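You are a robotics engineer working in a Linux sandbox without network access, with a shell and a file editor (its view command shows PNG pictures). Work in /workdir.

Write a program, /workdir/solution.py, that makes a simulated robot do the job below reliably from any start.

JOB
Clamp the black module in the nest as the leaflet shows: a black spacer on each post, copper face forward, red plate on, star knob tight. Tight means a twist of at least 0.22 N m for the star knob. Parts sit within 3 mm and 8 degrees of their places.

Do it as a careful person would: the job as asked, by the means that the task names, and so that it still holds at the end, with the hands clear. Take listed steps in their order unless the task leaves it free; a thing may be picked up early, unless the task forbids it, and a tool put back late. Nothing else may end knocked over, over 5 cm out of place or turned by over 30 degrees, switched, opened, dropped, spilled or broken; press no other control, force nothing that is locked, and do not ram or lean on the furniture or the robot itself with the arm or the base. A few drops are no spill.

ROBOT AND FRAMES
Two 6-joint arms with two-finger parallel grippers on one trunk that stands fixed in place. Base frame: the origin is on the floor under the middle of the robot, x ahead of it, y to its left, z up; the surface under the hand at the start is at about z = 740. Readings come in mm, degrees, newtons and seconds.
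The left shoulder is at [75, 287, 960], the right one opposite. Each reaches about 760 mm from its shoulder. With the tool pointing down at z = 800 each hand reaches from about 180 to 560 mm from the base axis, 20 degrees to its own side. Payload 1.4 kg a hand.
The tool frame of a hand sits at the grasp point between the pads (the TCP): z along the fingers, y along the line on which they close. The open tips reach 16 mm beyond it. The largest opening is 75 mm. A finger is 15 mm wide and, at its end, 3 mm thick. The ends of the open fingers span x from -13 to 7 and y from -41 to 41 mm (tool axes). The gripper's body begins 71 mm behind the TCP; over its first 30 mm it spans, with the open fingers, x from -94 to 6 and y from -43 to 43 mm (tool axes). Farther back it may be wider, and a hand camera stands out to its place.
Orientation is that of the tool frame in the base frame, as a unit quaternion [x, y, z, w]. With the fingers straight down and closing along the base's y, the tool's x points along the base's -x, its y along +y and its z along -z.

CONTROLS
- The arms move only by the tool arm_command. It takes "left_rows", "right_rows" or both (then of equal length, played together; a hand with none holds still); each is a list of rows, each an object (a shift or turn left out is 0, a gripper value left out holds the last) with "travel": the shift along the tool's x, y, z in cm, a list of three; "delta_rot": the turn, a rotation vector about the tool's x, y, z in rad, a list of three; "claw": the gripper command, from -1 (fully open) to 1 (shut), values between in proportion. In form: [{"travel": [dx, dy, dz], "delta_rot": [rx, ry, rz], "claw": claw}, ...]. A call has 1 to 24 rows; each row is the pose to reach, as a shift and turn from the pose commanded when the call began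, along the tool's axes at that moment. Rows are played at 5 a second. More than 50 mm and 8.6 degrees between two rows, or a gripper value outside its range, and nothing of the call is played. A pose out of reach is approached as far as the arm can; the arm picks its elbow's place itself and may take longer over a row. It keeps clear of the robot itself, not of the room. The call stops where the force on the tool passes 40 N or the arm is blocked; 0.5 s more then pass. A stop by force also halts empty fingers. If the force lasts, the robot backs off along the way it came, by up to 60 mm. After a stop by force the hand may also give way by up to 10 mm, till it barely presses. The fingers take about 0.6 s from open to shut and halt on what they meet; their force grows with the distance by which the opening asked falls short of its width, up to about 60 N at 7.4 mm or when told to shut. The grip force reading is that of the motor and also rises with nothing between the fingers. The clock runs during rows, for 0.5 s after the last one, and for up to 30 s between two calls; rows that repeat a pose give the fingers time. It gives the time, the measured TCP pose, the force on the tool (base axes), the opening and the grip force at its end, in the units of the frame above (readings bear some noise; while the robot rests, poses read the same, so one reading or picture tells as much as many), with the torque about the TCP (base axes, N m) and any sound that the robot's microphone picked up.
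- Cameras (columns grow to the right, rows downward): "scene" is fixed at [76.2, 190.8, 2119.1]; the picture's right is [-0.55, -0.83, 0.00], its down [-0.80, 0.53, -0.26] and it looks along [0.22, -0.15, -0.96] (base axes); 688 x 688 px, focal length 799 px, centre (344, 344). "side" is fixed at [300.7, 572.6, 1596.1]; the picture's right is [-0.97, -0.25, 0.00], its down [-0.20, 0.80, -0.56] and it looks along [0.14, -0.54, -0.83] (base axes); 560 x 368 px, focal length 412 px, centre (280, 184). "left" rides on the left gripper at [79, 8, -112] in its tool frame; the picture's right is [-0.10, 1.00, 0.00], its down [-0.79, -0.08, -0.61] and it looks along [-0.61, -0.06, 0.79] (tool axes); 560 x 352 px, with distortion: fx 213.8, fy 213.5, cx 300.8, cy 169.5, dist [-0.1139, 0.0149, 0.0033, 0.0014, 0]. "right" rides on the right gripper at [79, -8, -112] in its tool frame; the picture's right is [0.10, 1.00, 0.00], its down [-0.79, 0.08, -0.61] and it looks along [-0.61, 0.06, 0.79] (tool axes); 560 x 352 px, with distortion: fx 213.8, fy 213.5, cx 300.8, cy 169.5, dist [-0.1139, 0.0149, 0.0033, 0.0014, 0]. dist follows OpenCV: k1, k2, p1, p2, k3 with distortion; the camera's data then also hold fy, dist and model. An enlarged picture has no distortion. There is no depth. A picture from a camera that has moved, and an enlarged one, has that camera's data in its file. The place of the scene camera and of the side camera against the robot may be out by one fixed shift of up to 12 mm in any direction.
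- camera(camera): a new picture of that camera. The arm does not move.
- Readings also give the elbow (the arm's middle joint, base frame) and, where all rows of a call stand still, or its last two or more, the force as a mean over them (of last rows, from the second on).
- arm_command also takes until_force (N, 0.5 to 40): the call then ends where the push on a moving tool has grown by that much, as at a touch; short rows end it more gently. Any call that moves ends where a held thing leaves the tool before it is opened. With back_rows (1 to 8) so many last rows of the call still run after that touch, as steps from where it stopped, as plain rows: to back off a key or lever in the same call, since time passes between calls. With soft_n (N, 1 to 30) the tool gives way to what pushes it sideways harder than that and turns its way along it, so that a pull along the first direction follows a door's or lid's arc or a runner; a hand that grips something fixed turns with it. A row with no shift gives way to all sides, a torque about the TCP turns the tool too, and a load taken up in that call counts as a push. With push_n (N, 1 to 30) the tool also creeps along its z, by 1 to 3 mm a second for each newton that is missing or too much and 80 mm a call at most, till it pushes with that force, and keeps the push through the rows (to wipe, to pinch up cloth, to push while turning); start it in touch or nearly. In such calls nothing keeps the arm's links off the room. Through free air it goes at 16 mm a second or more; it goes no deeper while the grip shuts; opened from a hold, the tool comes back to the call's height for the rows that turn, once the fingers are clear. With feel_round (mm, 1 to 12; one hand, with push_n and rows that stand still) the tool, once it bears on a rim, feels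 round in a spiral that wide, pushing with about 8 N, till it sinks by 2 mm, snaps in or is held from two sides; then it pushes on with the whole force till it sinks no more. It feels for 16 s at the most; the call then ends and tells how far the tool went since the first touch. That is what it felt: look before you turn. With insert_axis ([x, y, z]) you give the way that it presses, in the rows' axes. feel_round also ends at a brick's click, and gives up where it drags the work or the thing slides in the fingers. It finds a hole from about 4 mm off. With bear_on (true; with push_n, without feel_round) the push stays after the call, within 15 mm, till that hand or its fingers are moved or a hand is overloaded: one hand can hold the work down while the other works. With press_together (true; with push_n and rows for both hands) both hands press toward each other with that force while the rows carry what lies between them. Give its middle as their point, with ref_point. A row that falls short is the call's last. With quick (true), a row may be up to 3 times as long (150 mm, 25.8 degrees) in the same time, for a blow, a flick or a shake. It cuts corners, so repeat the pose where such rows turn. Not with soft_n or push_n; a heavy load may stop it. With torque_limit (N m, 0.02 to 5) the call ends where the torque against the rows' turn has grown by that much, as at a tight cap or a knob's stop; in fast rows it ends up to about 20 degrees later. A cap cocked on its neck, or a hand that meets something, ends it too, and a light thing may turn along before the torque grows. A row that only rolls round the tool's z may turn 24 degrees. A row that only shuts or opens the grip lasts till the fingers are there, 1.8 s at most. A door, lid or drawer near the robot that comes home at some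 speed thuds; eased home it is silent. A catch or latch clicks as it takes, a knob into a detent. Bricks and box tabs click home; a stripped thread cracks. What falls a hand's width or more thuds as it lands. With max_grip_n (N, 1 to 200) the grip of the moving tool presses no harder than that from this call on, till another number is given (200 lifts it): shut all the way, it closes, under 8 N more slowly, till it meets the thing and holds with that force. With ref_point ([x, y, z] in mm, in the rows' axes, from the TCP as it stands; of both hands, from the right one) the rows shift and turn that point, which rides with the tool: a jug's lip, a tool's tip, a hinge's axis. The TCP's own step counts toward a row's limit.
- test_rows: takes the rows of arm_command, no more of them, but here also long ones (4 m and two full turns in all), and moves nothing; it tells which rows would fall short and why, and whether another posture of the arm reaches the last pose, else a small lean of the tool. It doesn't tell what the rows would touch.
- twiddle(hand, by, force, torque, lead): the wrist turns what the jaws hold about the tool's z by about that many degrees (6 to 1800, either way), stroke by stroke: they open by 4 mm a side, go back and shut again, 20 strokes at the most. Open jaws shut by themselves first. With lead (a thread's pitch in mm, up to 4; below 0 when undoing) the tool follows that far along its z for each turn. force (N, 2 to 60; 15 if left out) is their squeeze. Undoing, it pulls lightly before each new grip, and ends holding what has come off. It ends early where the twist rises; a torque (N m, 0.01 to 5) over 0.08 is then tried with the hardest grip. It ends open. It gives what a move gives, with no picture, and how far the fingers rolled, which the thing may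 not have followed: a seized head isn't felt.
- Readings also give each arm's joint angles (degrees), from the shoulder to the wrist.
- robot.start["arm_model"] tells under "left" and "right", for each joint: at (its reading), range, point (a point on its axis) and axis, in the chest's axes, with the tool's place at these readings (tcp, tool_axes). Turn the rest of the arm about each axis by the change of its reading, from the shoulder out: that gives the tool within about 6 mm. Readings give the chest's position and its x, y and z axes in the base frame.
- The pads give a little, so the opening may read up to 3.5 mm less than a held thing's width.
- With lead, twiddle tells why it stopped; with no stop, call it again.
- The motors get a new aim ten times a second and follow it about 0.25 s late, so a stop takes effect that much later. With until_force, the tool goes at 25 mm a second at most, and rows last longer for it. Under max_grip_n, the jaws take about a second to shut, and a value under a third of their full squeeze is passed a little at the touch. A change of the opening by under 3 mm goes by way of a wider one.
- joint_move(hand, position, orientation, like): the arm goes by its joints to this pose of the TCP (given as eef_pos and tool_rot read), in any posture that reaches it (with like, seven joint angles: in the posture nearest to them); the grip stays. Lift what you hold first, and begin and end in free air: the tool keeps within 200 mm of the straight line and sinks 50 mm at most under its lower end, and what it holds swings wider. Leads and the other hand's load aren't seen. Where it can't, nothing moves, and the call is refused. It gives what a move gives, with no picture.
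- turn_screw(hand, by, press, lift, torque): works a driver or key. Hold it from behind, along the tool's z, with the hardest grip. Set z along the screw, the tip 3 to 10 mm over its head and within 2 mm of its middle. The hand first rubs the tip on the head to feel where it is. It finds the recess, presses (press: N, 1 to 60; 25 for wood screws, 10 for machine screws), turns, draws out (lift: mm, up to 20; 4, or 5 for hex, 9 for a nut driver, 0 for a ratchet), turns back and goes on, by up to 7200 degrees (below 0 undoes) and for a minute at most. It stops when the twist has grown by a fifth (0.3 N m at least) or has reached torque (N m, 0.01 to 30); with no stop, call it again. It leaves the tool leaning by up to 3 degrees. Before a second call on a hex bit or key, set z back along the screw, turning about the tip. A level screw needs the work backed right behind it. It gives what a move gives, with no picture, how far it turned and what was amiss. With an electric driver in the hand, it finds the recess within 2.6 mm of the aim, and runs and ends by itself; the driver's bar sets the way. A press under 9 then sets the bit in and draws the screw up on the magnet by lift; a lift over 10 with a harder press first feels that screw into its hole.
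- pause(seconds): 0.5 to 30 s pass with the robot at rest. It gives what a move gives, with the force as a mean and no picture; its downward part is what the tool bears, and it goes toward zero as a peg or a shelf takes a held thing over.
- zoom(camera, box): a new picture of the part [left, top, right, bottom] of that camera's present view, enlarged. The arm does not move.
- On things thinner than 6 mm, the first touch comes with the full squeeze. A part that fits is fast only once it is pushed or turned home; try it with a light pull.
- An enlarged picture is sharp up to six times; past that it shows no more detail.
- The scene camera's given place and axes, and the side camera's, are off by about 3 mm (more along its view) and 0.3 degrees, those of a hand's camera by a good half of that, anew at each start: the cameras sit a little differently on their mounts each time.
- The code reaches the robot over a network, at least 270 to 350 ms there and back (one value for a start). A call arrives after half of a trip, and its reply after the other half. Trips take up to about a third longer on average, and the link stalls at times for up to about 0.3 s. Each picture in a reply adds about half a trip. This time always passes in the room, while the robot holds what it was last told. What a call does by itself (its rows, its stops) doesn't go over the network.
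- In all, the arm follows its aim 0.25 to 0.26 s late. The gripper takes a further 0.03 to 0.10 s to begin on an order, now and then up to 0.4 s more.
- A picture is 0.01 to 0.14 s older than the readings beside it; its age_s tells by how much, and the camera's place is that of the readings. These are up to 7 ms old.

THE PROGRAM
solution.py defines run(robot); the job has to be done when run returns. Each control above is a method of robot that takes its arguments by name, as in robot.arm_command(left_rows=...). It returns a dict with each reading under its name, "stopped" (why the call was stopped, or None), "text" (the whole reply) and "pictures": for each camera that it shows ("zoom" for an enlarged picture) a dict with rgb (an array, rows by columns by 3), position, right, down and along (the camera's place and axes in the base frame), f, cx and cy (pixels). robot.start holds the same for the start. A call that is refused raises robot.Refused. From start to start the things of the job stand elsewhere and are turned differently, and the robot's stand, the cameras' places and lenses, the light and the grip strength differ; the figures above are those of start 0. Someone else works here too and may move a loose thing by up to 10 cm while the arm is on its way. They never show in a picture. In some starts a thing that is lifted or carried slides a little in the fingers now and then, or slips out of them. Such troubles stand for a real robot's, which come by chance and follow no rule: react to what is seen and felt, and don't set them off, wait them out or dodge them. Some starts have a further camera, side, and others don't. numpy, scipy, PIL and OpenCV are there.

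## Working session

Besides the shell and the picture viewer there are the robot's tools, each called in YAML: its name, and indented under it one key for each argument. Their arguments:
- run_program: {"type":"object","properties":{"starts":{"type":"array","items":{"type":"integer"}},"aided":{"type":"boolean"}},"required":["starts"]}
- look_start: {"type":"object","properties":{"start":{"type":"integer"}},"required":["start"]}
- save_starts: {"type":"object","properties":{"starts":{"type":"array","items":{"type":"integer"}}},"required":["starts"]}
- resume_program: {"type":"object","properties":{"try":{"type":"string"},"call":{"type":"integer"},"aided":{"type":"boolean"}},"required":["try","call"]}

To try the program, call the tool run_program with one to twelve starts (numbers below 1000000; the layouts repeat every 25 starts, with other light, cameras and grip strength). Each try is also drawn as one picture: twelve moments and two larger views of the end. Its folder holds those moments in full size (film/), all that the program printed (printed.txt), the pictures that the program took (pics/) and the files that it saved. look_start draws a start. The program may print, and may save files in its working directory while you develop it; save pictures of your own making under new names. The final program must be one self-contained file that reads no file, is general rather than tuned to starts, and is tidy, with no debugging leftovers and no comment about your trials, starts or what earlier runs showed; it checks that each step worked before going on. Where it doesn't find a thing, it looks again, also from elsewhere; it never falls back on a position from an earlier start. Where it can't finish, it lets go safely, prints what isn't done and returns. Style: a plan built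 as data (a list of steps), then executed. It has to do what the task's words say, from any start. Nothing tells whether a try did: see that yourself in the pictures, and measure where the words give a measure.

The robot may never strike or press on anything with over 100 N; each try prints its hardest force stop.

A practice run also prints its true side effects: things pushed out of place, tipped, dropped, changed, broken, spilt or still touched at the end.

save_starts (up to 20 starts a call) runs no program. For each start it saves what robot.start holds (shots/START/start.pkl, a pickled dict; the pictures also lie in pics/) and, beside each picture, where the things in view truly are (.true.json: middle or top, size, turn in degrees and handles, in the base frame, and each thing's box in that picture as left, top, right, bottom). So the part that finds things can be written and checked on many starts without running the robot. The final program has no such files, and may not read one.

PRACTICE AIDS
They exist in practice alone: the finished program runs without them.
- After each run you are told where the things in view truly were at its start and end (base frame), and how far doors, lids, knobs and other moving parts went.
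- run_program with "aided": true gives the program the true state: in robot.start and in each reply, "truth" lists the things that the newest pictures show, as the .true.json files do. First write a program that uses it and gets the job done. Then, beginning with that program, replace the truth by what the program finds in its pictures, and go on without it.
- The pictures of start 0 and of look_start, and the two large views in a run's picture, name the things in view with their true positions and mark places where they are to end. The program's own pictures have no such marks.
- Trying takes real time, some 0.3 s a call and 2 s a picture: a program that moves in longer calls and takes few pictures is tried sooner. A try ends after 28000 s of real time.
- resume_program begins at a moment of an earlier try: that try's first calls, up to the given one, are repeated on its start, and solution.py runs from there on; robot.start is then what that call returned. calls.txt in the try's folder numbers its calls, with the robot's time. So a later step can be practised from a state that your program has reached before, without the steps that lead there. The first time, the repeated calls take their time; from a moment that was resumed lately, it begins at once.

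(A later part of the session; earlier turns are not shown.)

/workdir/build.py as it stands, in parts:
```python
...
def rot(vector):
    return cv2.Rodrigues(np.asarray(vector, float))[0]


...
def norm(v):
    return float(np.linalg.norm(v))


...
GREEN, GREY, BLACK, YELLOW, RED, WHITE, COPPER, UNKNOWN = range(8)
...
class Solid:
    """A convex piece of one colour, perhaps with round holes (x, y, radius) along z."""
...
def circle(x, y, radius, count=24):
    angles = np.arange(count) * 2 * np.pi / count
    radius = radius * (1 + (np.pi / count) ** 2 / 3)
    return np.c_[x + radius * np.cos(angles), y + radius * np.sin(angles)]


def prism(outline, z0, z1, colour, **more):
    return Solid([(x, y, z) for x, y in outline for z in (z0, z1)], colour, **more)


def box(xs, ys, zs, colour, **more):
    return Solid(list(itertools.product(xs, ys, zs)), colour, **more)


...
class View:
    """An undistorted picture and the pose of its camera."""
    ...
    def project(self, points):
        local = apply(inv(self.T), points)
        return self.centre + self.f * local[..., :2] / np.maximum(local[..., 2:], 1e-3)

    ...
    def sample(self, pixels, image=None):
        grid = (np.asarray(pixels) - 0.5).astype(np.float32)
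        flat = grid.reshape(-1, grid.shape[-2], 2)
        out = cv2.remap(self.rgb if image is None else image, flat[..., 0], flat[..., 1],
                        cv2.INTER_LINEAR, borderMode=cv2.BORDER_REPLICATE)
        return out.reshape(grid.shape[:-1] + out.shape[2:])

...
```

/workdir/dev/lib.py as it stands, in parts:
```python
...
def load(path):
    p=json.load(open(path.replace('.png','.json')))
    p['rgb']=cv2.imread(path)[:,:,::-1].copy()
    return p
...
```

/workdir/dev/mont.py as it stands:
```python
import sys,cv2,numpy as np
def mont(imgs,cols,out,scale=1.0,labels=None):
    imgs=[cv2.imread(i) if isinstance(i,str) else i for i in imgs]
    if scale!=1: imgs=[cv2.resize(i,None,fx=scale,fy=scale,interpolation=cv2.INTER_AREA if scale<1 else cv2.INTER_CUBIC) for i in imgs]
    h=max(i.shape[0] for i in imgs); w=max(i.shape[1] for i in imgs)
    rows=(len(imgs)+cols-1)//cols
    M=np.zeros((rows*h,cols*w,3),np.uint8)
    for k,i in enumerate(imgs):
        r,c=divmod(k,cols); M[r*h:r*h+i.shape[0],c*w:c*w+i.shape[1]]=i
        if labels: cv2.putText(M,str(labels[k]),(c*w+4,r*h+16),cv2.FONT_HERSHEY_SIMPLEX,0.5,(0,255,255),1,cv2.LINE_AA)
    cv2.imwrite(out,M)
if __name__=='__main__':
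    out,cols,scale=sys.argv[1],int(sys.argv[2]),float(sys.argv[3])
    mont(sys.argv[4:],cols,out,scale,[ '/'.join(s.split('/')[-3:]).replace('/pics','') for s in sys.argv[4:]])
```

View /workdir/start0/pics/000_scene.png

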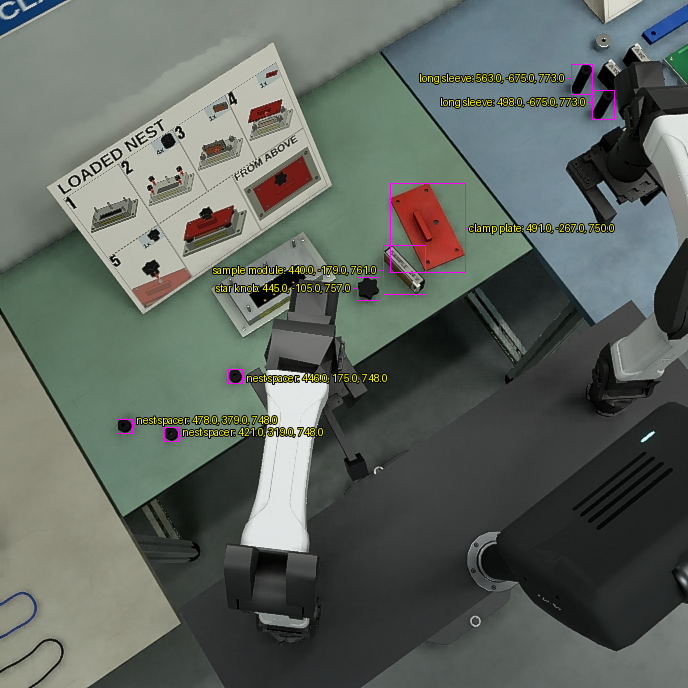

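```bash
cd /workdir; for f in /tmp/a.py /tmp/b.py /tmp/c.py /tmp/d.py /tmp/e.py; do echo "#### $f"; cat $f | head -70; done; cat solution.py | tail -60
```

```text
#### /tmp/a.py
import sys; sys.path.insert(0,'/workdir/dev')
from lib import *
def nest(g):
    H=g['H']
    S=[box((-g['bx'],g['bx']),(-g['by0'],g['by1']),(0,g['bh']),GREY),
       box((-g['kx'],g['kx']),(-g['ky0'],g['ky1']),(0,H),GREY),
       box((-g['px'],g['px']),(g['py0'],g['py1']),(H-1,H+.02),BLACK),
       box((-g['lx'],g['lx']),(-g['ky0']-.1,-g['ky0']+1),(g['lz0'],g['lz1']),YELLOW)]
    S+=[prism(circle(x,y,3,12),H,H+27,GREY) for x in(-65,65) for y in(-29,29)]+[prism(circle(0,18,4,12),H,H+35,GREY)]
    return S
g=dict(H=32,bx=100,by0=55,by1=55,bh=6,kx=78,ky0=43,ky1=43,px=51,py0=-33,py1=-2,lx=55,lz0=13,lz1=25)
def fing(gap):
    return [Solid([(x,s*(gap/2+y),z) for x,y,z in [(8,-1,17),(8,4,17),(-4,-1,17),(-4,4,17),(8,-1,-71),(8,30,-71),(-94,-1,-71),(-94,30,-71),(-94,-1,-55),(-94,30,-55)]],UNKNOWN) for s in(-1,1)]
LEAF=[box((-260,260),(80,400),(0,1),UNKNOWN)]
if __name__=='__main__':
  D=pickle.load(open('/workdir/runs/005_start3/log.pkl','rb')); ims=[]; out=[]
  N=upright(457,-62,740,-np.pi/2); S=nest(g)
  for s in D['shots']:
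    v=View(s['p']); T=Tread(s['r'],s['h']); t=time.time()
    oth=[(fing(75),T)]
    G=[N@upright(0,0,0,a*DEG) for a in(-4,0,4)]
    T1,sc=sweep(v,S,G,oth,reach=70)
    f=Fit([v],S,T1,spread(20,6),oth,reaches=(16,10,6,3,3))
    print(s['h'],round(sc,2),f.count,round(f.share,2),between(N,f.T)/[1,1,1,DEG,DEG,DEG],f.sigma/[1,1,1,DEG,DEG,DEG],round(time.time()-t,2))
    ims.append(draw(v,[f],k=1,wire=[(S[4:],f.T)])); out.append(f.T)
  pickle.dump(out,open('/tmp/fits.pkl','wb'))
  mont([ims[i] for i in(0,1,3,5,6,13,15,17,19)],3,'/tmp/m.png')
#### /tmp/b.py
import sys; sys.path.insert(0,'/workdir/dev'); sys.path.insert(0,'/tmp')
from ba import *
from a import nest,g,fing
D=pickle.load(open('/workdir/runs/005_start3/log.pkl','rb')); F=pickle.load(open('/tmp/fits.pkl','rb'))
items=[dict(views=[View(s['p'])],T=T,guess=T,sigma=spread(20,6),others=[(fing(75),Tread(s['r'],s['h']))]) for s,T in zip(D['shots'],F)]
def mk(g): return nest({**g,'by1':g['by0']})
g=bundle(mk,g,['H','by0','bh','kx','ky0','ky1','px','py0','py1','lx','lz0','lz1'],items,iters=7)
pickle.dump([I['T'] for I in items],open('/tmp/fits2.pkl','wb'))
S=mk(g)
v=View(load('/workdir/runs/002_start5/pics/008_zoom.png')); N=upright(543,-65,740,-np.pi/2)
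f=Fit([v],S,N,spread(20,.3)); print(between(N,f.T),f.share)
mont([draw(v,[f],k=1,wire=[(S[4:],f.T)])]+[draw(items[i]['views'][0],[items[i]['fit']],k=1) for i in(1,)],2,'/tmp/m.png')
#### /tmp/c.py
import sys; sys.path.insert(0,'/workdir/dev')
from lib import *
from base0 import Chain,J
from scipy.optimize import least_squares
D=pickle.load(open('/workdir/runs/005_start3/log.pkl','rb')); F=pickle.load(open('/tmp/fits2.pkl','rb'))
d0=pickle.load(open('/workdir/shots/3/start.pkl','rb'))
data={}
for h in('left','right'):
    ch=Chain(D['start']['arm_model'][h],np.array(D['start']['chest position'])); M=inv(Tread(d0,h))@View(d0['pictures'][h]).T
    data[h]=(ch,M,[])
    for s,T in zip(D['shots'],F):
        if s['h']!=h: continue
        C=View(s['p']).T; q=ch.ik(C@inv(M),np.radians(s['r'][h+'_joint angles'])[J])
        data[h][2].append((q,inv(T)@C))
def grav(ch,q):
    T,Jc=ch.fk(q,True); out=np.zeros(6)
    # link masses at rough centres
    R=np.eye(3);t=np.zeros(3);A=[];P=[]
    for a,p,d in zip(ch.axis,ch.point,q-ch.at):
        A.append(R@a);P.append(R@p+t); Ri=rot(a*d); t=t+R@(p-Ri@p); R=R@Ri
    cs=[(1,1.4,(P[1]+P[2])/2),(2,1.0,(P[2]+P[3])/2),(3,.45,(P[3]+P[4])/2),(4,.4,P[5]),(5,.7,apply(T,[-40,0,-95]))]
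    for k,m,c in cs:
        for j in range(k+1): out[j]+=np.cross(c-P[j],[0,0,-9.81*m])@A[j]/1000
    return out
def run(nm,idx,show=False):
    def res(x,detail=False):
        N=upright(457+x[0],-62+x[1],746,-np.pi/2+x[2]*DEG); out=[]
        for k,h in enumerate(('left','right')):
            ch,M,L=data[h]; p=np.zeros(24); p[idx]=x[3+k*len(idx):3+(k+1)*len(idx)]
            for q,Cn in L:
                T=ch.fk(q+p[:6]*DEG+p[6:12]*DEG*grav(ch,q))@nudge(np.r_[p[12:15],p[15:18]*DEG])
                out.append(between(T,N@Cn@inv(M))/[1,1,1,DEG,DEG,DEG])
        out=np.array(out)
        return out if detail else np.r_[(out*[1,1,1,3,3,3]).ravel(),x[3:]*.1]
    r=least_squares(res,np.zeros(3+2*len(idx)),loss='soft_l1'); e=res(r.x,True)
    print(nm,'nest',r.x[:3],'rms',e.std(0)); print(r.x[3:].reshape(2,-1))
    if show: print(e)
run('offsets',[0,1,2,3,4,5])
run('offsets+mount',[0,1,2,3,4,5,12,13,14])
run('offsets+sag+mount',[0,1,2,3,4,5,7,8,9,10,12,13,14],True)
#### /tmp/d.py
import sys; sys.path.insert(0,'/workdir/dev'); sys.path.insert(0,'/tmp')
from ba import *
from a import fing
D=pickle.load(open('/workdir/runs/007_start10/log.pkl','rb'))
def spacer(g): return [prism(circle(0,0,g['r'],32),0,g['h'],BLACK)]
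def plate(g):
    return [box((-78,78),(-g['w'],g['w']),(0,g['t']),RED,holes=[(x,y,4) for x in(-65,65) for y in(-29,29)]+[(0,18,5)]),box((-30,30),(-15,-5),(0,21),RED)]
def module(g):
    return [box((-45,45),(g['y0'],g['y1']),(0,g['h']),BLACK),box((g['lx0'],g['lx1']),(g['ly0'],g['ly1']),(40,g['h']+.05),WHITE),box((g['cx0'],g['cx1']),(g['cy'],-5),(g['cz0'],g['cz1']),COPPER),box((33,45.2),(-10.2,0),(2,42.2),UNKNOWN)]
def knob(g):
    S=[prism(circle(0,0,g['rs'],24),g['zb'],22,BLACK),prism(circle(0,0,g['rb'],24),0,g['zb'],YELLOW)]
    lobe=np.array([(g['R'],g['a']),(g['R']-g['e'],g['b']),(g['rn']*np.cos(np.pi/6),g['rn']/2)]); lobe=np.r_[lobe,lobe*(1,-1)]; lobe=np.r_[lobe,-lobe]
    return S+[prism(lobe@rot([0,0,k*np.pi/3])[:2,:2].T,g['z0'],g['z1'],BLACK) for k in range(3)]
G={'spacer':(spacer,dict(r=11,h=16),97,['h']),'plate':(plate,dict(w=40,t=6),148,['w','t']),
 'module':(module,dict(y0=-8.5,y1=10,h=42,lx0=-42,lx1=42,ly0=-6,ly1=8,cx0=-44,cx1=33,cy=-10,cz0=2,cz1=40),85,['y0','y1','h','lx0','lx1','ly0','ly1','cx0','cy','cz0','cz1']),
 'knob':(knob,dict(rs=9.5,rb=9.5,zb=2,R=20,a=1.5,e=1.5,b=3.5,rn=15,z0=20,z1=34),10,['rs','rb','zb','z0'])}
ims=[]; keep={}
for nm,(mk,g,yaw,free) in G.items():
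    items=[]
    for s in D['shots']:
        if s['tag']!=nm: continue
        v=View(s['p']); N=upright(*s['X'][:2],740,yaw*DEG); oth=[(fing(75),Tread(s['r'],s['h']))]
        T,sc=sweep(v,mk(g),[shift(*(v.T[:3,2]*dz))@N@upright(0,0,0,a*DEG) for a in(-4,0,4) for dz in(-10,0,10)],oth,reach=120)
        f=Fit([v],mk(g),T,spread(10,3),oth,reaches=(16,10,6,3))
        items.append(dict(views=[v],T=f.T,guess=f.T,sigma=spread(10,3),others=oth))
    print(nm); g=bundle(mk,g,free,items,iters=5); keep[nm]=[(I['views'][0],I['T']) for I in items]
    print([round(I['fit'].share,2) for I in items])
    def rect(I,o,u,w,nu,nw,k=6):
        a,b=np.meshgrid(np.arange(nu*k)/k,np.arange(nw*k)/k); P=np.array(o)+a[...,None]*np.array(u)+b[...,None]*np.array(w)
        v=I['views'][0]; im=(255*(v.sample(v.project(apply(I['T'],P)))[:,:,::-1]/255)**.5).astype(np.uint8)
        im[::k*10,::3]=(0,255,255); im[::3,::k*10]=(0,255,255); return im
    if nm=='module': ims+=[rect(items[0],(-50,20,42),(1,0,0),(0,-1,0),100,40),rect(items[0],(-50,-10,50),(1,0,0),(0,0,-1),100,56),draw(items[0]['views'][0],[items[0]['fit']],k=1),draw(items[5]['views'][0],[items[5]['fit']],k=1)]
    if nm=='knob': ims+=[rect(items[0],(-30,20,34),(1,0,0),(0,-1,0),60,41,8),draw(items[3]['views'][0],[items[3]['fit']],k=1)]
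    if nm=='plate': ims+=[draw(items[2]['views'][0],[items[2]['fit']],k=1)]
    if nm=='spacer': ims+=[rect(items[1],(-20,20,16),(1,0,0),(0,-1,0),41,41,8)]
v=View(load('/workdir/runs/002_start5/pics/009_zoom.png')); S=module(g if 0 else G['module'][1]); T,sc=sweep(v,S,[upright(575,243,740,154*DEG)],reach=60); f=Fit([v],S,T,spread(10,(.3,.3,5)))
ims.append(rect(dict(views=[v],T=f.T),(-50,20,42),(1,0,0),(0,-1,0),100,40))
mont(ims,3,'/tmp/m.png')
#### /tmp/e.py
import sys; sys.path.insert(0,'/workdir/dev'); sys.path.insert(0,'/tmp')
from lib import *
from scipy.optimize import least_squares
g=dict(xf=6.,xf2=6.,xf3=6.,zt=16.,t0=2.3,t1=3.,z2=-11.,t2=7.4,t3=24.,xb=-5.,xb1=-12.,xb2=-28.,i0=0.,i2=0.3,i3=1.,c=1.)
def fingers(g,gap):
    tip=[(g['xf']-g['c'],g['i0'],g['zt']),(g['xf']-g['c'],g['t0'],g['zt']),(g['xb'],g['i0'],g['zt']),(g['xb'],g['t0'],g['zt']),(g['xf'],g['i0'],g['zt']-1.5),(g['xf'],g['t1'],g['zt']-1.5),(g['xb1'],g['i0'],6)]
    mid=[(g['xf2'],g['i2'],g['z2']),(g['xf2'],g['t2'],g['z2']),(g['xb2'],g['i2'],g['z2']),(g['xb2'],g['t2'],g['z2'])]
    base=[(g['xf3'],g['i3'],-52),(g['xf3'],g['t3'],-52),(-75,g['i3'],-52),(-75,g['t3'],-52)]
    return [Solid([(x,s*(gap/2+y),z) for x,y,z in P],BLACK) for s in(-1,1) for P in(tip+mid,mid+base)]
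items=[]
def undist(p):
    K=np.array([[p['f'],0,p['cx']-.5],[0,p['fy'],p['cy']-.5],[0,0,1]]); K2=K.copy(); K2[1,1]=p['f']
    return {**p,'rgb':cv2.undistort(p['rgb'],K,np.array(p['dist']),None,K2)}
def M0(st,h):
    d=pickle.load(open(f'/workdir/shots/{st}/start.pkl','rb')); return inv(Tread(d,h))@View(d['pictures'][h]).T,d
for st in range(15):
    for h in('left','right'):
        M,d=M0(st,h); items.append(((st,h),View(undist(d['pictures'][h]),M),75.))
for s in pickle.load(open('/workdir/runs/006_start5/log.pkl','rb'))['shots'][8:16]: items.append(((5,'left'),View(s['p'],M0(5,'left')[0]),s['rl']['left_finger_gap']))
for f,st in(('007_start10',10),('005_start3',3)):
    for s in pickle.load(open(f'/workdir/runs/{f}/log.pkl','rb'))['shots'][::2]: items.append(((st,s['h']),View(s['p'],M0(st,s['h'])[0]),75.))
keys=sorted({i[0] for i in items}); off={k:np.zeros(3) for k in keys}; names=list(g)
for it in range(3):
    R=[]; fits=[]
    for k,v,gap in items:
        f=Fit([v],fingers(g,gap),shift(*off[k]),spread(2,.001),reaches=(14,6,3) if v.f>600 else(5,3)); fits.append(f)
        if f.count<10: continue
        o=f.outlines[0]; a,b=o.measure(f.T,6); ok=(b>.5)&(o.points[:,2]>-48)
        px=v.project(apply(f.T,o.points))+o.normals*a[:,None]; r=v.rays(px)[ok]; r/=np.linalg.norm(r,axis=1)[:,None]
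        sel=np.arange(len(r))[::max(1,len(r)//60)]
        R.append((k,gap,v.T[:3,3],r[sel],np.linalg.norm(o.points[ok]-v.T[:3,3],axis=1)[sel],v.f)); off[k]=f.T[:3,3]
    def res(x):
        G=dict(zip(names,x)); O=x[len(names):].reshape(-1,3); out=[]; S=fingers(G,0)[2:]
        for k,gap,e,r,d,f in R:
            P=e-O[keys.index(k)]+r[:,None]*(d[:,None]+np.linspace(-14,14,57))[...,None]; P[...,1]=np.abs(P[...,1])-gap/2
            out.append(np.min([(P@s.planes[:,:3].T+s.planes[:,3]).max(-1).min(-1) for s in S],0)*min(f,700)/d)
        return np.r_[np.concatenate(out),O.ravel()/1.5*.5,(x[:len(names)]-x0[:len(names)])*1,(G['zt']-16)*20,(G['xf']-6)*3]
    x0=np.r_[[g[n] for n in names],np.concatenate([off[k] for k in keys])]
    x=x0.copy(); own=np.concatenate([[keys.index(k)]*len(r) for k,gap,e,r,d,f in R]); n=len(own); P=len(names)
    for _ in range(3):
        r0=res(x); Jm=np.zeros((len(r0),len(x)))
        for j in range(P):
            y=x.copy(); y[j]+=.05; Jm[:,j]=(res(y)-r0)/.05
        for j in range(3):
            y=x.copy(); y[P+j::3]+=.05; d=(res(y)-r0)/.05; Jm[np.arange(n),P+3*own+j]=d[:n]
        Jm[n:n+3*len(keys),P:]=np.eye(3*len(keys))/3
        w=np.ones(len(r0)); w[:n]=1/(1+(r0[:n]/.4)**2)
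        x-=np.linalg.solve((Jm.T*w)@Jm+np.eye(len(x))*.3,(Jm.T*w)@r0)
    class r: fun=r0
    g=dict(zip(names,x)); O=x[P:].reshape(-1,3); off=dict(zip(keys,O))
    print({k:round(float(x),2) for k,x in g.items()},np.median(np.abs(r.fun)),O.mean(0),O.std(0))
print({k:off[k] for k in keys if k[0] in(3,5,10)})
mont([draw(items[i][1],[fits[i]],k=1) for i in(31,33,35,37)],2,'/tmp/m.png')
            out+=[last@pose(rot(rv*a),D[:3,3]*a) for a in np.linspace(0,1,n+1)[1:]]; last=T
        Ts=out
        for i in range(0,len(Ts),24):
            rows=[]
            for T in Ts[i:i+24]:
                D=inv(s.cmd)@T
                rows.append({'travel':list(map(float,D[:3,3]/10)),'delta_rot':list(map(float,rotvec(D[:3,:3])))})
                if claw is not None: rows[-1]['claw']=claw
            r=s.robot.arm_command(**{s.h+'_rows':rows},**k); s.cmd=T.copy(); s.read(r)
            q=s.ch.ik(T,s.qc); s.qc=q if q is not None else s.q
            s.log.append(dict(cmd=T,qc=s.qc,r=s.r,n=len(rows)))
            if r['stopped']: print('stopped',r['stopped']); break
        return r
    def joints(s,q,step=30,**k):
        qs=[s.qc+(q-s.qc)*a for a in np.linspace(0,1,21)]; Ts=[s.ch.fk(x) for x in qs]
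        m=max(max(np.linalg.norm(a[:3,3]-b[:3,3])/step,np.degrees(np.linalg.norm(rotvec(a[:3,:3].T@b[:3,:3])))/7) for a,b in zip(Ts,Ts[1:]))
        n=max(1,int(np.ceil(m*20)))
        return s.play([s.ch.fk(s.qc+(q-s.qc)*a) for a in np.linspace(0,1,n+1)[1:]],**k)
    def goto(s,T,**k):
        q=s.ch.ik(T,s.qc)
        if q is None: print('no ik'); return None
        return s.joints(q,**k)
    def line(s,T,step=30,**k):
        D=inv(s.cmd)@T; rv=rotvec(D[:3,:3]); n=max(1,int(np.ceil(max(np.linalg.norm(D[:3,3])/step,np.degrees(np.linalg.norm(rv))/7))))
        return s.play([s.cmd@pose(rot(rv*a),D[:3,3]*a) for a in np.linspace(0,1,n+1)[1:]],**k)
    def sync(s,T):
        r=s.robot.joint_move(hand=s.h,position=list(map(float,T[:3,3])),orientation=list(map(float,Ro.from_matrix(T[:3,:3]).as_quat())))
        s.read(r); s.cmd=T.copy(); s.qc=s.ch.ik(T,s.q)
def proj(p,X):
    d=np.array(X,float)-p['position']
    return np.array([p['cx']+p['f']*d@p['right']/(d@p['along']), p['cy']+p['f']*d@p['down']/(d@p['along'])])
def run(robot):
    A={h:Arm(robot,h) for h in('left','right')}; shots=[]; rng=np.random.default_rng(1); segs=[]
    for h,sg in(('left',1),('right',-1)):
        A[h].sync(aim([300,sg*380,950],0,0))
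    L,R=A['left'],A['right']
    def shot(h,X,w,tag):
        a=A[h]; sg=1 if h=='left' else -1
        C=a.T@pose(np.array([[-0.1*sg,1,0],[-.79,-.08*sg,-.61],[-.61,-.06*sg,.79]]).T,[79,8*sg,-112])
        x=(inv(C)@np.r_[X,1])[:3]; c=np.array([300,170])+214*x[:2]/x[2]; hh=w*352/560
        c=np.clip(c,[w,hh],[560-w,352-hh])
        r=robot.zoom(camera=h,box=[int(c[0]-w),int(c[1]-hh),int(c[0]+w),int(c[1]+hh)])
        shots.append(dict(h=h,r=a.r,p=r['pictures']['zoom'],tag=tag,X=X))
    T={t['name']:t for t in robot.start['truth']}; print(T.keys())
    for h,nm,X,w in(('left','module',[348,168,761],110),('left','knob',[385,44,757],70),('left','spacer',[314,344,748],60),('right','plate',[474,-275,750],200)):
        a=A[h]; sg=1 if h=='left' else -1; X=np.array(X,float); b=np.degrees(np.arctan2(X[1]-sg*300,X[0]-60))
        a.goto(aim(X+[0,0,120],b,10))
        for dy,tilt in((-100,0),(-60,25),(-20,0),(0,35),(40,10),(70,30),(100,10)):
            P=aim(X,b+dy,tilt); P=P@pose(None,[25,0,-30]); P[2,3]=max(P[2,3],(815 if nm!='spacer' else 795) if tilt<20 else 830)
            if a.goto(P) is None: continue
            a.play([a.cmd]); shot(h,X,w,nm)
        a.goto(aim([330,sg*330,900],0,0))
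    for h,P in(('right',aim([500,-150,850],15,20)),('right',aim([330,-330,850],0,0)),('left',aim([520,250,830],20,10))):
        a=A[h]; a.goto(P); q0=a.qc.copy(); n0=len(a.log); d=np.radians([.22,.8,.55,.5,.3,.35]); sgn=np.ones(6)
        for k in range(30):
            sgn=np.where(rng.random(6)<.3,-sgn,sgn); sgn=np.where(np.abs(a.q-q0)>.03,np.sign(q0-a.q),sgn)
            c=a.q+sgn*(d+np.radians(rng.uniform(0,.4,6)))
            a.play([a.ch.fk(a.qc+(c-a.qc)*x) for x in((.5,.8,1) if k%2 else (1,1))])
        segs.append((h,n0,len(a.log)))
    pickle.dump(dict(shots=shots,segs=segs,log={h:A[h].log for h in A},start={k:v for k,v in robot.start.items() if k!='pictures'}),open('log.pkl','wb'))
```

```bash
cd /workdir; ls shots/3 shots/3/pics runs/002_start5/pics | head -60; cat shots/3/pics/000_scene.true.json | head -c 2500; python3 -c "
import pickle
s=pickle.load(open('shots/3/start.pkl','rb'))
print([k for k in s]); print(s['arm_model']['right']); print({k:(v if k!='rgb' else v.shape) for k,v in s['pictures']['right'].items()})
"
```

```text
runs/002_start5/pics:
000_left.json
000_left.png
000_right.json
000_right.png
000_scene.json
000_scene.png
000_side.json
000_side.png
001_zoom.json
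001_zoom.png
002_zoom.json
002_zoom.png
003_zoom.json
003_zoom.png
004_zoom.json
004_zoom.png
005_zoom.json
005_zoom.png
006_zoom.json
006_zoom.png
007_zoom.json
007_zoom.png
008_zoom.json
008_zoom.png
009_zoom.json
009_zoom.png
011_zoom.json
011_zoom.png
012_zoom.json
012_zoom.png
013_zoom.json
013_zoom.png
014_zoom.json
014_zoom.png
015_zoom.json
015_zoom.png

shots/3:
pics
start.pkl

shots/3/pics:
000_left.json
000_left.png
000_left.true.json
000_right.json
000_right.png
000_right.true.json
000_scene.json
000_scene.png
000_scene.true.json
000_side.json
000_side.png
000_side.true.json
{"time_s": 0.0, "things": [{"name": "sample module", "centre": [339.0, -299.0, 761.0], "size": [90.0, 20.0, 42.0], "yaw": -109.0, "tilt": 0, "foot_top_z": [740.0, 782.0], "box": [184, 342, 237, 377]}, {"name": "clamp plate", "centre": [486.0, -367.0, 750.0], "size": [156.0, 80.0, 21.0], "yaw": 69.0, "tilt": 0, "foot_top_z": [740.0, 761.0], "box": [83, 385, 195, 486]}, {"name": "nest spacer", "centre": [317.0, -129.0, 748.0], "size": [22.0, 22.0, 16.0], "yaw": -82.0, "tilt": 0, "foot_top_z": [740.0, 756.0], "box": [311, 361, 325, 378]}, {"name": "nest spacer", "centre": [417.0, 126.0, 748.0], "size": [22.0, 22.0, 16.0], "yaw": 121.0, "tilt": 0, "foot_top_z": [740.0, 756.0], "box": [457, 465, 473, 481]}, {"name": "nest spacer", "centre": [489.0, 247.0, 748.0], "size": [22.0, 22.0, 16.0], "yaw": 35.0, "tilt": 0, "foot_top_z": [740.0, 756.0], "box": [528, 535, 546, 551]}, {"name": "nest spacer", "centre": [338.0, 124.0, 748.0], "size": [22.0, 22.0, 16.0], "yaw": 149.0, "tilt": 0, "foot_top_z": [740.0, 756.0], "box": [466, 414, 482, 430]}, {"name": "star knob", "centre": [344.0, -209.0, 757.0], "size": [41.0, 36.0, 34.0], "yaw": -21.0, "tilt": 0, "foot_top_z": [740.0, 774.0], "box": [249, 356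, 276, 382]}, {"name": "nest leaflet", "centre": [636.0, -32.0, 873.0], "size": [420.0, 193.0, 265.0], "yaw": -90.0, "tilt": 0, "foot_top_z": [740.0, 1005.0], "box": [112, 491, 501, 688]}]}['stopped', 'text', 'time_s', 'left_eef_pos', 'left_tool_rot', 'left_wrist_force', 'left_moment', 'left_finger_gap', 'left_gripper_force', 'left_joint angles', 'left_elbow', 'right_eef_pos', 'right_tool_rot', 'right_wrist_force', 'right_moment', 'right_finger_gap', 'right_gripper_force', 'right_joint angles', 'right_elbow', 'chest position', 'chest axes', 'pictures', 'arm_model']
{'at': [10.89, 5.91, 0.0, 96.99, 77.1, 89.63, 10.81], 'range': [[-148.0, 173.0], [-88.0, 118.0], [0.0, 0.0], [2.0, 175.0], [-88.0, 88.0], [2.0, 178.0], [-118.0, 118.0]], 'point': [[60.0, -300.0, -40.9], [79.6, -296.2, 0.0], [79.6, -296.2, 0.0], [106.3, -291.1, 262.6], [354.0, -243.4, 266.4], [392.8, -236.0, 192.4], [354.0, -243.2, 157.1]], 'axis': [[0.0, 0.0, 1.0], [-0.189, 0.982, 0.0], [0.0, 0.0, 0.0], [-0.189, 0.982, 0.0], [-0.189, 0.982, 0.0], [-0.982, -0.189, -0.0002], [-0.001, 0.0063, -1.0]], 'slides': [False, False, False, False, False, False, False], 'tcp': [309.8, -242.4, 26.2], 'tool_axes': [[-1.0, -0.0015, 0.001], [-0.0015, 1.0, 0.0063], [-0.001, 0.0063, -1.0]]}
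{'position': array([ 230.7, -251. , 1098.8]), 'right': array([-0.0994,  0.995 ,  0.0075]), 'down': array([0.7866, 0.0739, 0.6131]), 'along': array([ 0.6095,  0.0669, -0.79  ]), 'f': 213.8, 'cx': 300.8, 'cy': 169.5, 'fy': 213.5, 'dist': array([-0.1139,  0.0149,  0.0033,  0.0014,  0.    ]), 'model': 'radial', 'age_s': 0.035, 'rgb': (352, 560, 3)}
```

```bash
cd /workdir; cat > src/25_parts.py <<'EOF'


# ---------------------------------------------------------------- the things of the job
# Each has its origin under its middle. The nest's x runs along it and its y to the back;
# a part has the nest's axes once it is in place.

DECK = 34.6
POSTS = [(x, y) for y in (29.0, -29.0) for x in (-65.0, 65.0)]
POST_TOP = DECK + 27
STUD, STUD_TOP = (0.0, 18.0), DECK + 35


class Kind:
    """What a thing looks like (solids), the room it takes (bulk) and its symmetry (period)."""

    def __init__(self, name, solids, bulk, period=2 * np.pi):
        self.name, self.solids, self.bulk, self.period = name, solids, bulk, period
        self.corners = np.concatenate([s.points for s in bulk])
        self.height = self.corners[:, 2].max()
        self.radius = np.linalg.norm(self.corners[:, :2], axis=1).max()


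def nest_kind():
    pins = [prism(circle(x, y, 3, 12), DECK, POST_TOP, GREY) for x, y in POSTS]
    pins.append(prism(circle(*STUD, 4, 12), DECK, STUD_TOP, GREY))
    block = box((-78.1, 78.1), (-44.6, 44.1), (6, DECK), GREY)
    solids = [box((-100, 100), (-55, 55), (5.9, 6), GREY), block,
              box((-50.7, 50.7), (-33.6, -2.8), (DECK - 1, DECK + 0.02), BLACK),
              box((-55, 55), (-44.7, -43.6), (15.2, 27.2), YELLOW)]
    return Kind("nest", solids + pins, [box((-100, 100), (-55, 55), (0, 8), GREY), block] + pins)


def leaflet_kind():
    def board(y0, y1, z0, z1, colour, **more):
        return Solid([(x, y + z * 0.51, z) for x in (-210, 210) for y in (y0, y1) for z in (z0, z1)], colour, **more)
    return Kind("leaflet", [board(0, 2, 0, 100, WHITE), board(0, 2, 100, 265, UNKNOWN)], [board(0, 60, 0, 265, UNKNOWN)])


def module_kind():
    solids = [box((-45, 45), (-8, 10), (0, 41.7), BLACK),
              box((-42, 42), (-7, 8.4), (40, 41.75), WHITE),
              box((-45, 32), (-9.6, -7), (3, 36), COPPER),
              box((-45.1, 45.1), (-9.5, -7.5), (0, 41.8), UNKNOWN),
              box((32, 45.2), (-9.8, -2), (0, 42), UNKNOWN)]
    return Kind("module", solids, [box((-45, 45), (-10, 10), (0, 42), BLACK)])


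def plate_kind():
    holes = [(x, y, 4) for x, y in POSTS] + [(*STUD, 5)]
    solids = [box((-78, 78), (-39.9, 39.9), (0, 6), RED, holes=holes), box((-30, 30), (-15, -5), (6, 21), RED)]
    return Kind("plate", solids, solids)


def knob_kind():
    lobe = np.array([(20.1, 1.5), (18.6, 3.9), (12.8, 7.4)])
    lobe = np.r_[lobe, lobe * (1, -1)]
    lobes = [prism(np.r_[lobe, -lobe] @ rot([0, 0, k * np.pi / 3])[:2, :2].T, 22, 34, BLACK) for k in range(3)]
    shank = prism(circle(0, 0, 10.3), 3.5, 22, BLACK)
    solids = lobes + [shank, prism(circle(0, 0, 10.3), 0, 3.5, UNKNOWN)]
    bulk = [prism(circle(0, 0, 10.3, 8), 0, 22, BLACK), prism(circle(0, 0, 20, 12), 22, 34, BLACK)]
    return Kind("knob", solids, bulk, np.pi / 3)


NEST, LEAFLET, MODULE, PLATE, KNOB = nest_kind(), leaflet_kind(), module_kind(), plate_kind(), knob_kind()
SPACER = Kind("spacer", [prism(circle(0, 0, 11, 32), 0, 15.8, BLACK)], [prism(circle(0, 0, 11, 12), 0, 16, BLACK)], 0.0)


def fingers(gap, colour=BLACK, pad=0.0):
    """The two fingers in the tool frame, grown by pad."""
    tip = [(5.2, 0, 16), (5.2, 2.6, 16), (-5.5, 0, 16), (-5.5, 2.6, 16), (5.7, 0, 14.5), (5.7, 3, 14.5), (-14.2, 0, 6)]
    middle = list(itertools.product((5.6, -28.2), (0.35, 7.6), (-11.2,)))
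    root = list(itertools.product((6, -75), (5.4, 24.3), (-52,)))
    grow = pad * np.r_[np.eye(3), -np.eye(3)]
    pieces = [(np.array(points)[:, None] + grow).reshape(-1, 3) + (0, gap / 2, 0) for points in (tip + middle, middle + root)]
    return [Solid(points * (1, side, 1), colour) for side in (-1, 1) for points in pieces]
EOF
cat > /tmp/f.py <<'EOF'
import sys; sys.path.insert(0,'/workdir/dev')
from lib import *
ims=[]
for st in range(15):
    p=load(f'/workdir/shots/{st}/pics/000_scene.png'); v=View(p)
    xs,ys=np.meshgrid(np.arange(760,180,-2.5),np.arange(620,-620,-2.5),indexing='ij')
    im=v.sample(v.project(np.stack([xs,ys,xs*0+745],-1)))
    ims.append(im[:,:,::-1].astype(np.uint8))
    g=np.median(im[80:170,80:420].reshape(-1,3),0)
    T=json.load(open(f'/workdir/shots/{st}/pics/000_scene.true.json'))['things']
    out=[]
    for t in T:
        if t['name'] in('nest spacer','star knob','clamp plate'):
            b=t['box']; c=v.rgb[(b[1]+b[3])//2-2:(b[1]+b[3])//2+3,(b[0]+b[2])//2-2:(b[0]+b[2])//2+3].reshape(-1,3)
            out.append(t['name'][-5:]+str(np.median(c,0).astype(int)))
    print(st,v.T[:3,3].round(),round(v.f),g.astype(int),*out[:4])
mont(ims,3,'/tmp/m.png')
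EOF
python3 /tmp/f.py
```

```text
Traceback (most recent call last):
  File "/tmp/f.py", line 14, in <module>
    b=t['box']; c=v.rgb[(b[1]+b[3])//2-2:(b[1]+b[3])//2+3,(b[0]+b[2])//2-2:(b[0]+b[2])//2+3].reshape(-1,3)
      ~^^^^^^^
KeyError: 'box'
```

View /tmp/m.png

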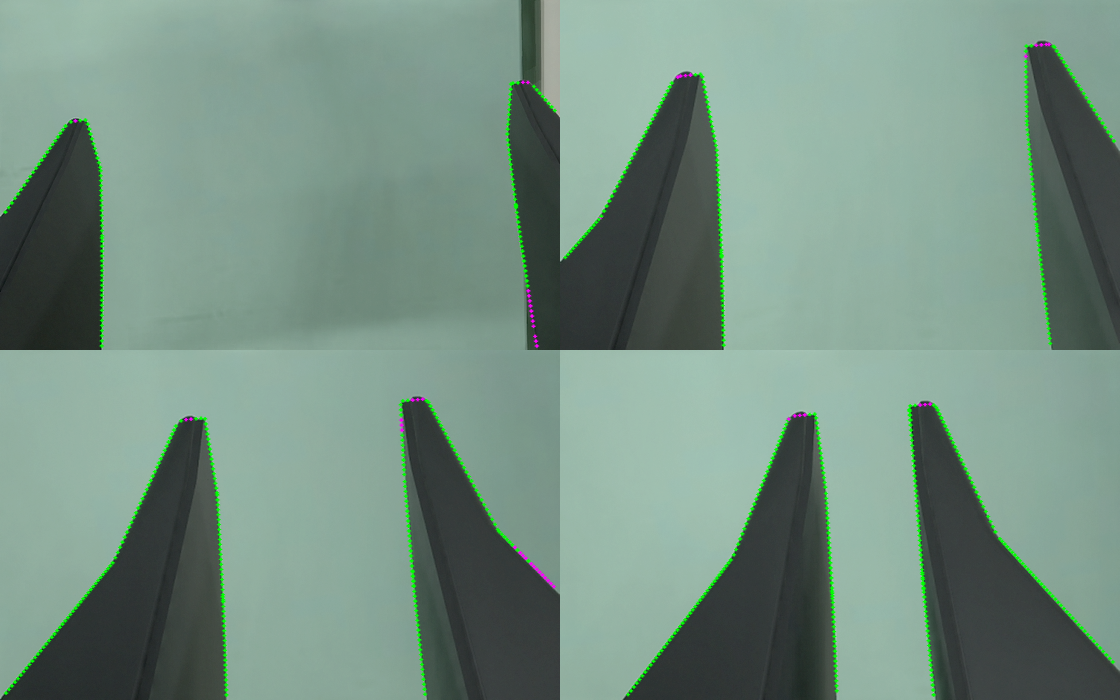

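```bash
cd /workdir; sed -i "s/if t\['name'\] in(/if 'box' in t and t['name'] in(/" /tmp/f.py; python3 /tmp/f.py
```

```text
0 [  76.  191. 2119.] 799 [107 130 111] plate[135  38  32] pacer[17 17 17] pacer[19 21 20] pacer[24 25 24]
1 [ 152. -163. 1736.] 788 [ 90 106  86] plate[128  32  22] pacer[4 4 4] pacer[ 9 10  8] pacer[15 14 13]
2 [ -87.  295. 2128.] 945 [ 97 119  96] plate[169  52  39] pacer[8 9 8] pacer[13 14 14] pacer[7 8 6]
3 [ 615.   -6. 1784.] 685 [107 131 108] plate[147  49  41] pacer[24 26 23] pacer[0 1 0] pacer[2 3 2]
4 [ 114.  144. 1834.] 724 [ 94 122 106] plate[160  57  50] pacer[11 13 12] pacer[14 17 17] pacer[13 15 16]
5 [  -2. -243. 2068.] 945 [ 99 126 110] plate[140  35  26] pacer[13 14 15] pacer[17 18 19] pacer[12 14 15]
6 [ 158.  227. 1829.] 945 [127 151 127] plate[65 60 58] pacer[21 21 20] pacer[15 14 14] pacer[21 21 20]
7 [ 535.  -65. 2172.] 862 [106 127 100] plate[125  30  21] pacer[9 9 7] pacer[16 17 14] pacer[18 19 16]
8 [ 322.   73. 1845.] 900 [116 144 126] plate[164  49  41] pacer[14 15 16] pacer[15 22 19] pacer[36 42 40]
9 [ 348. -152. 1853.] 833 [130 147 123] plate[140  35  28] pacer[26 24 23] pacer[32 30 28] pacer[37 36 33]
10 [ -22.  -14. 1772.] 831 [121 149 122] plate[120  27  19] pacer[30 33 30] pacer[14 15 13] pacer[23 25 23]
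11 [ 400.    0. 1779.] 686 [134 159 135] plate[216  72  64] pacer[34 38 35] pacer[35 38 35] pacer[26 29 27]
12 [ 425. -191. 1760.] 676 [127 154 141] plate[171  60  59] pacer[18 19 20] pacer[40 41 44] pacer[24 25 28]
13 [ 452.  -99. 1822.] 610 [ 92 116  95] plate[115  28  21] pacer[10 12 11] pacer[12 15 13] pacer[10 13 11]
14 [ 228.  338. 1783.] 777 [ 87 111  93] plate[52  0  0] pacer[7 7 7] pacer[3 4 4] pacer[ 9 11 10]
```

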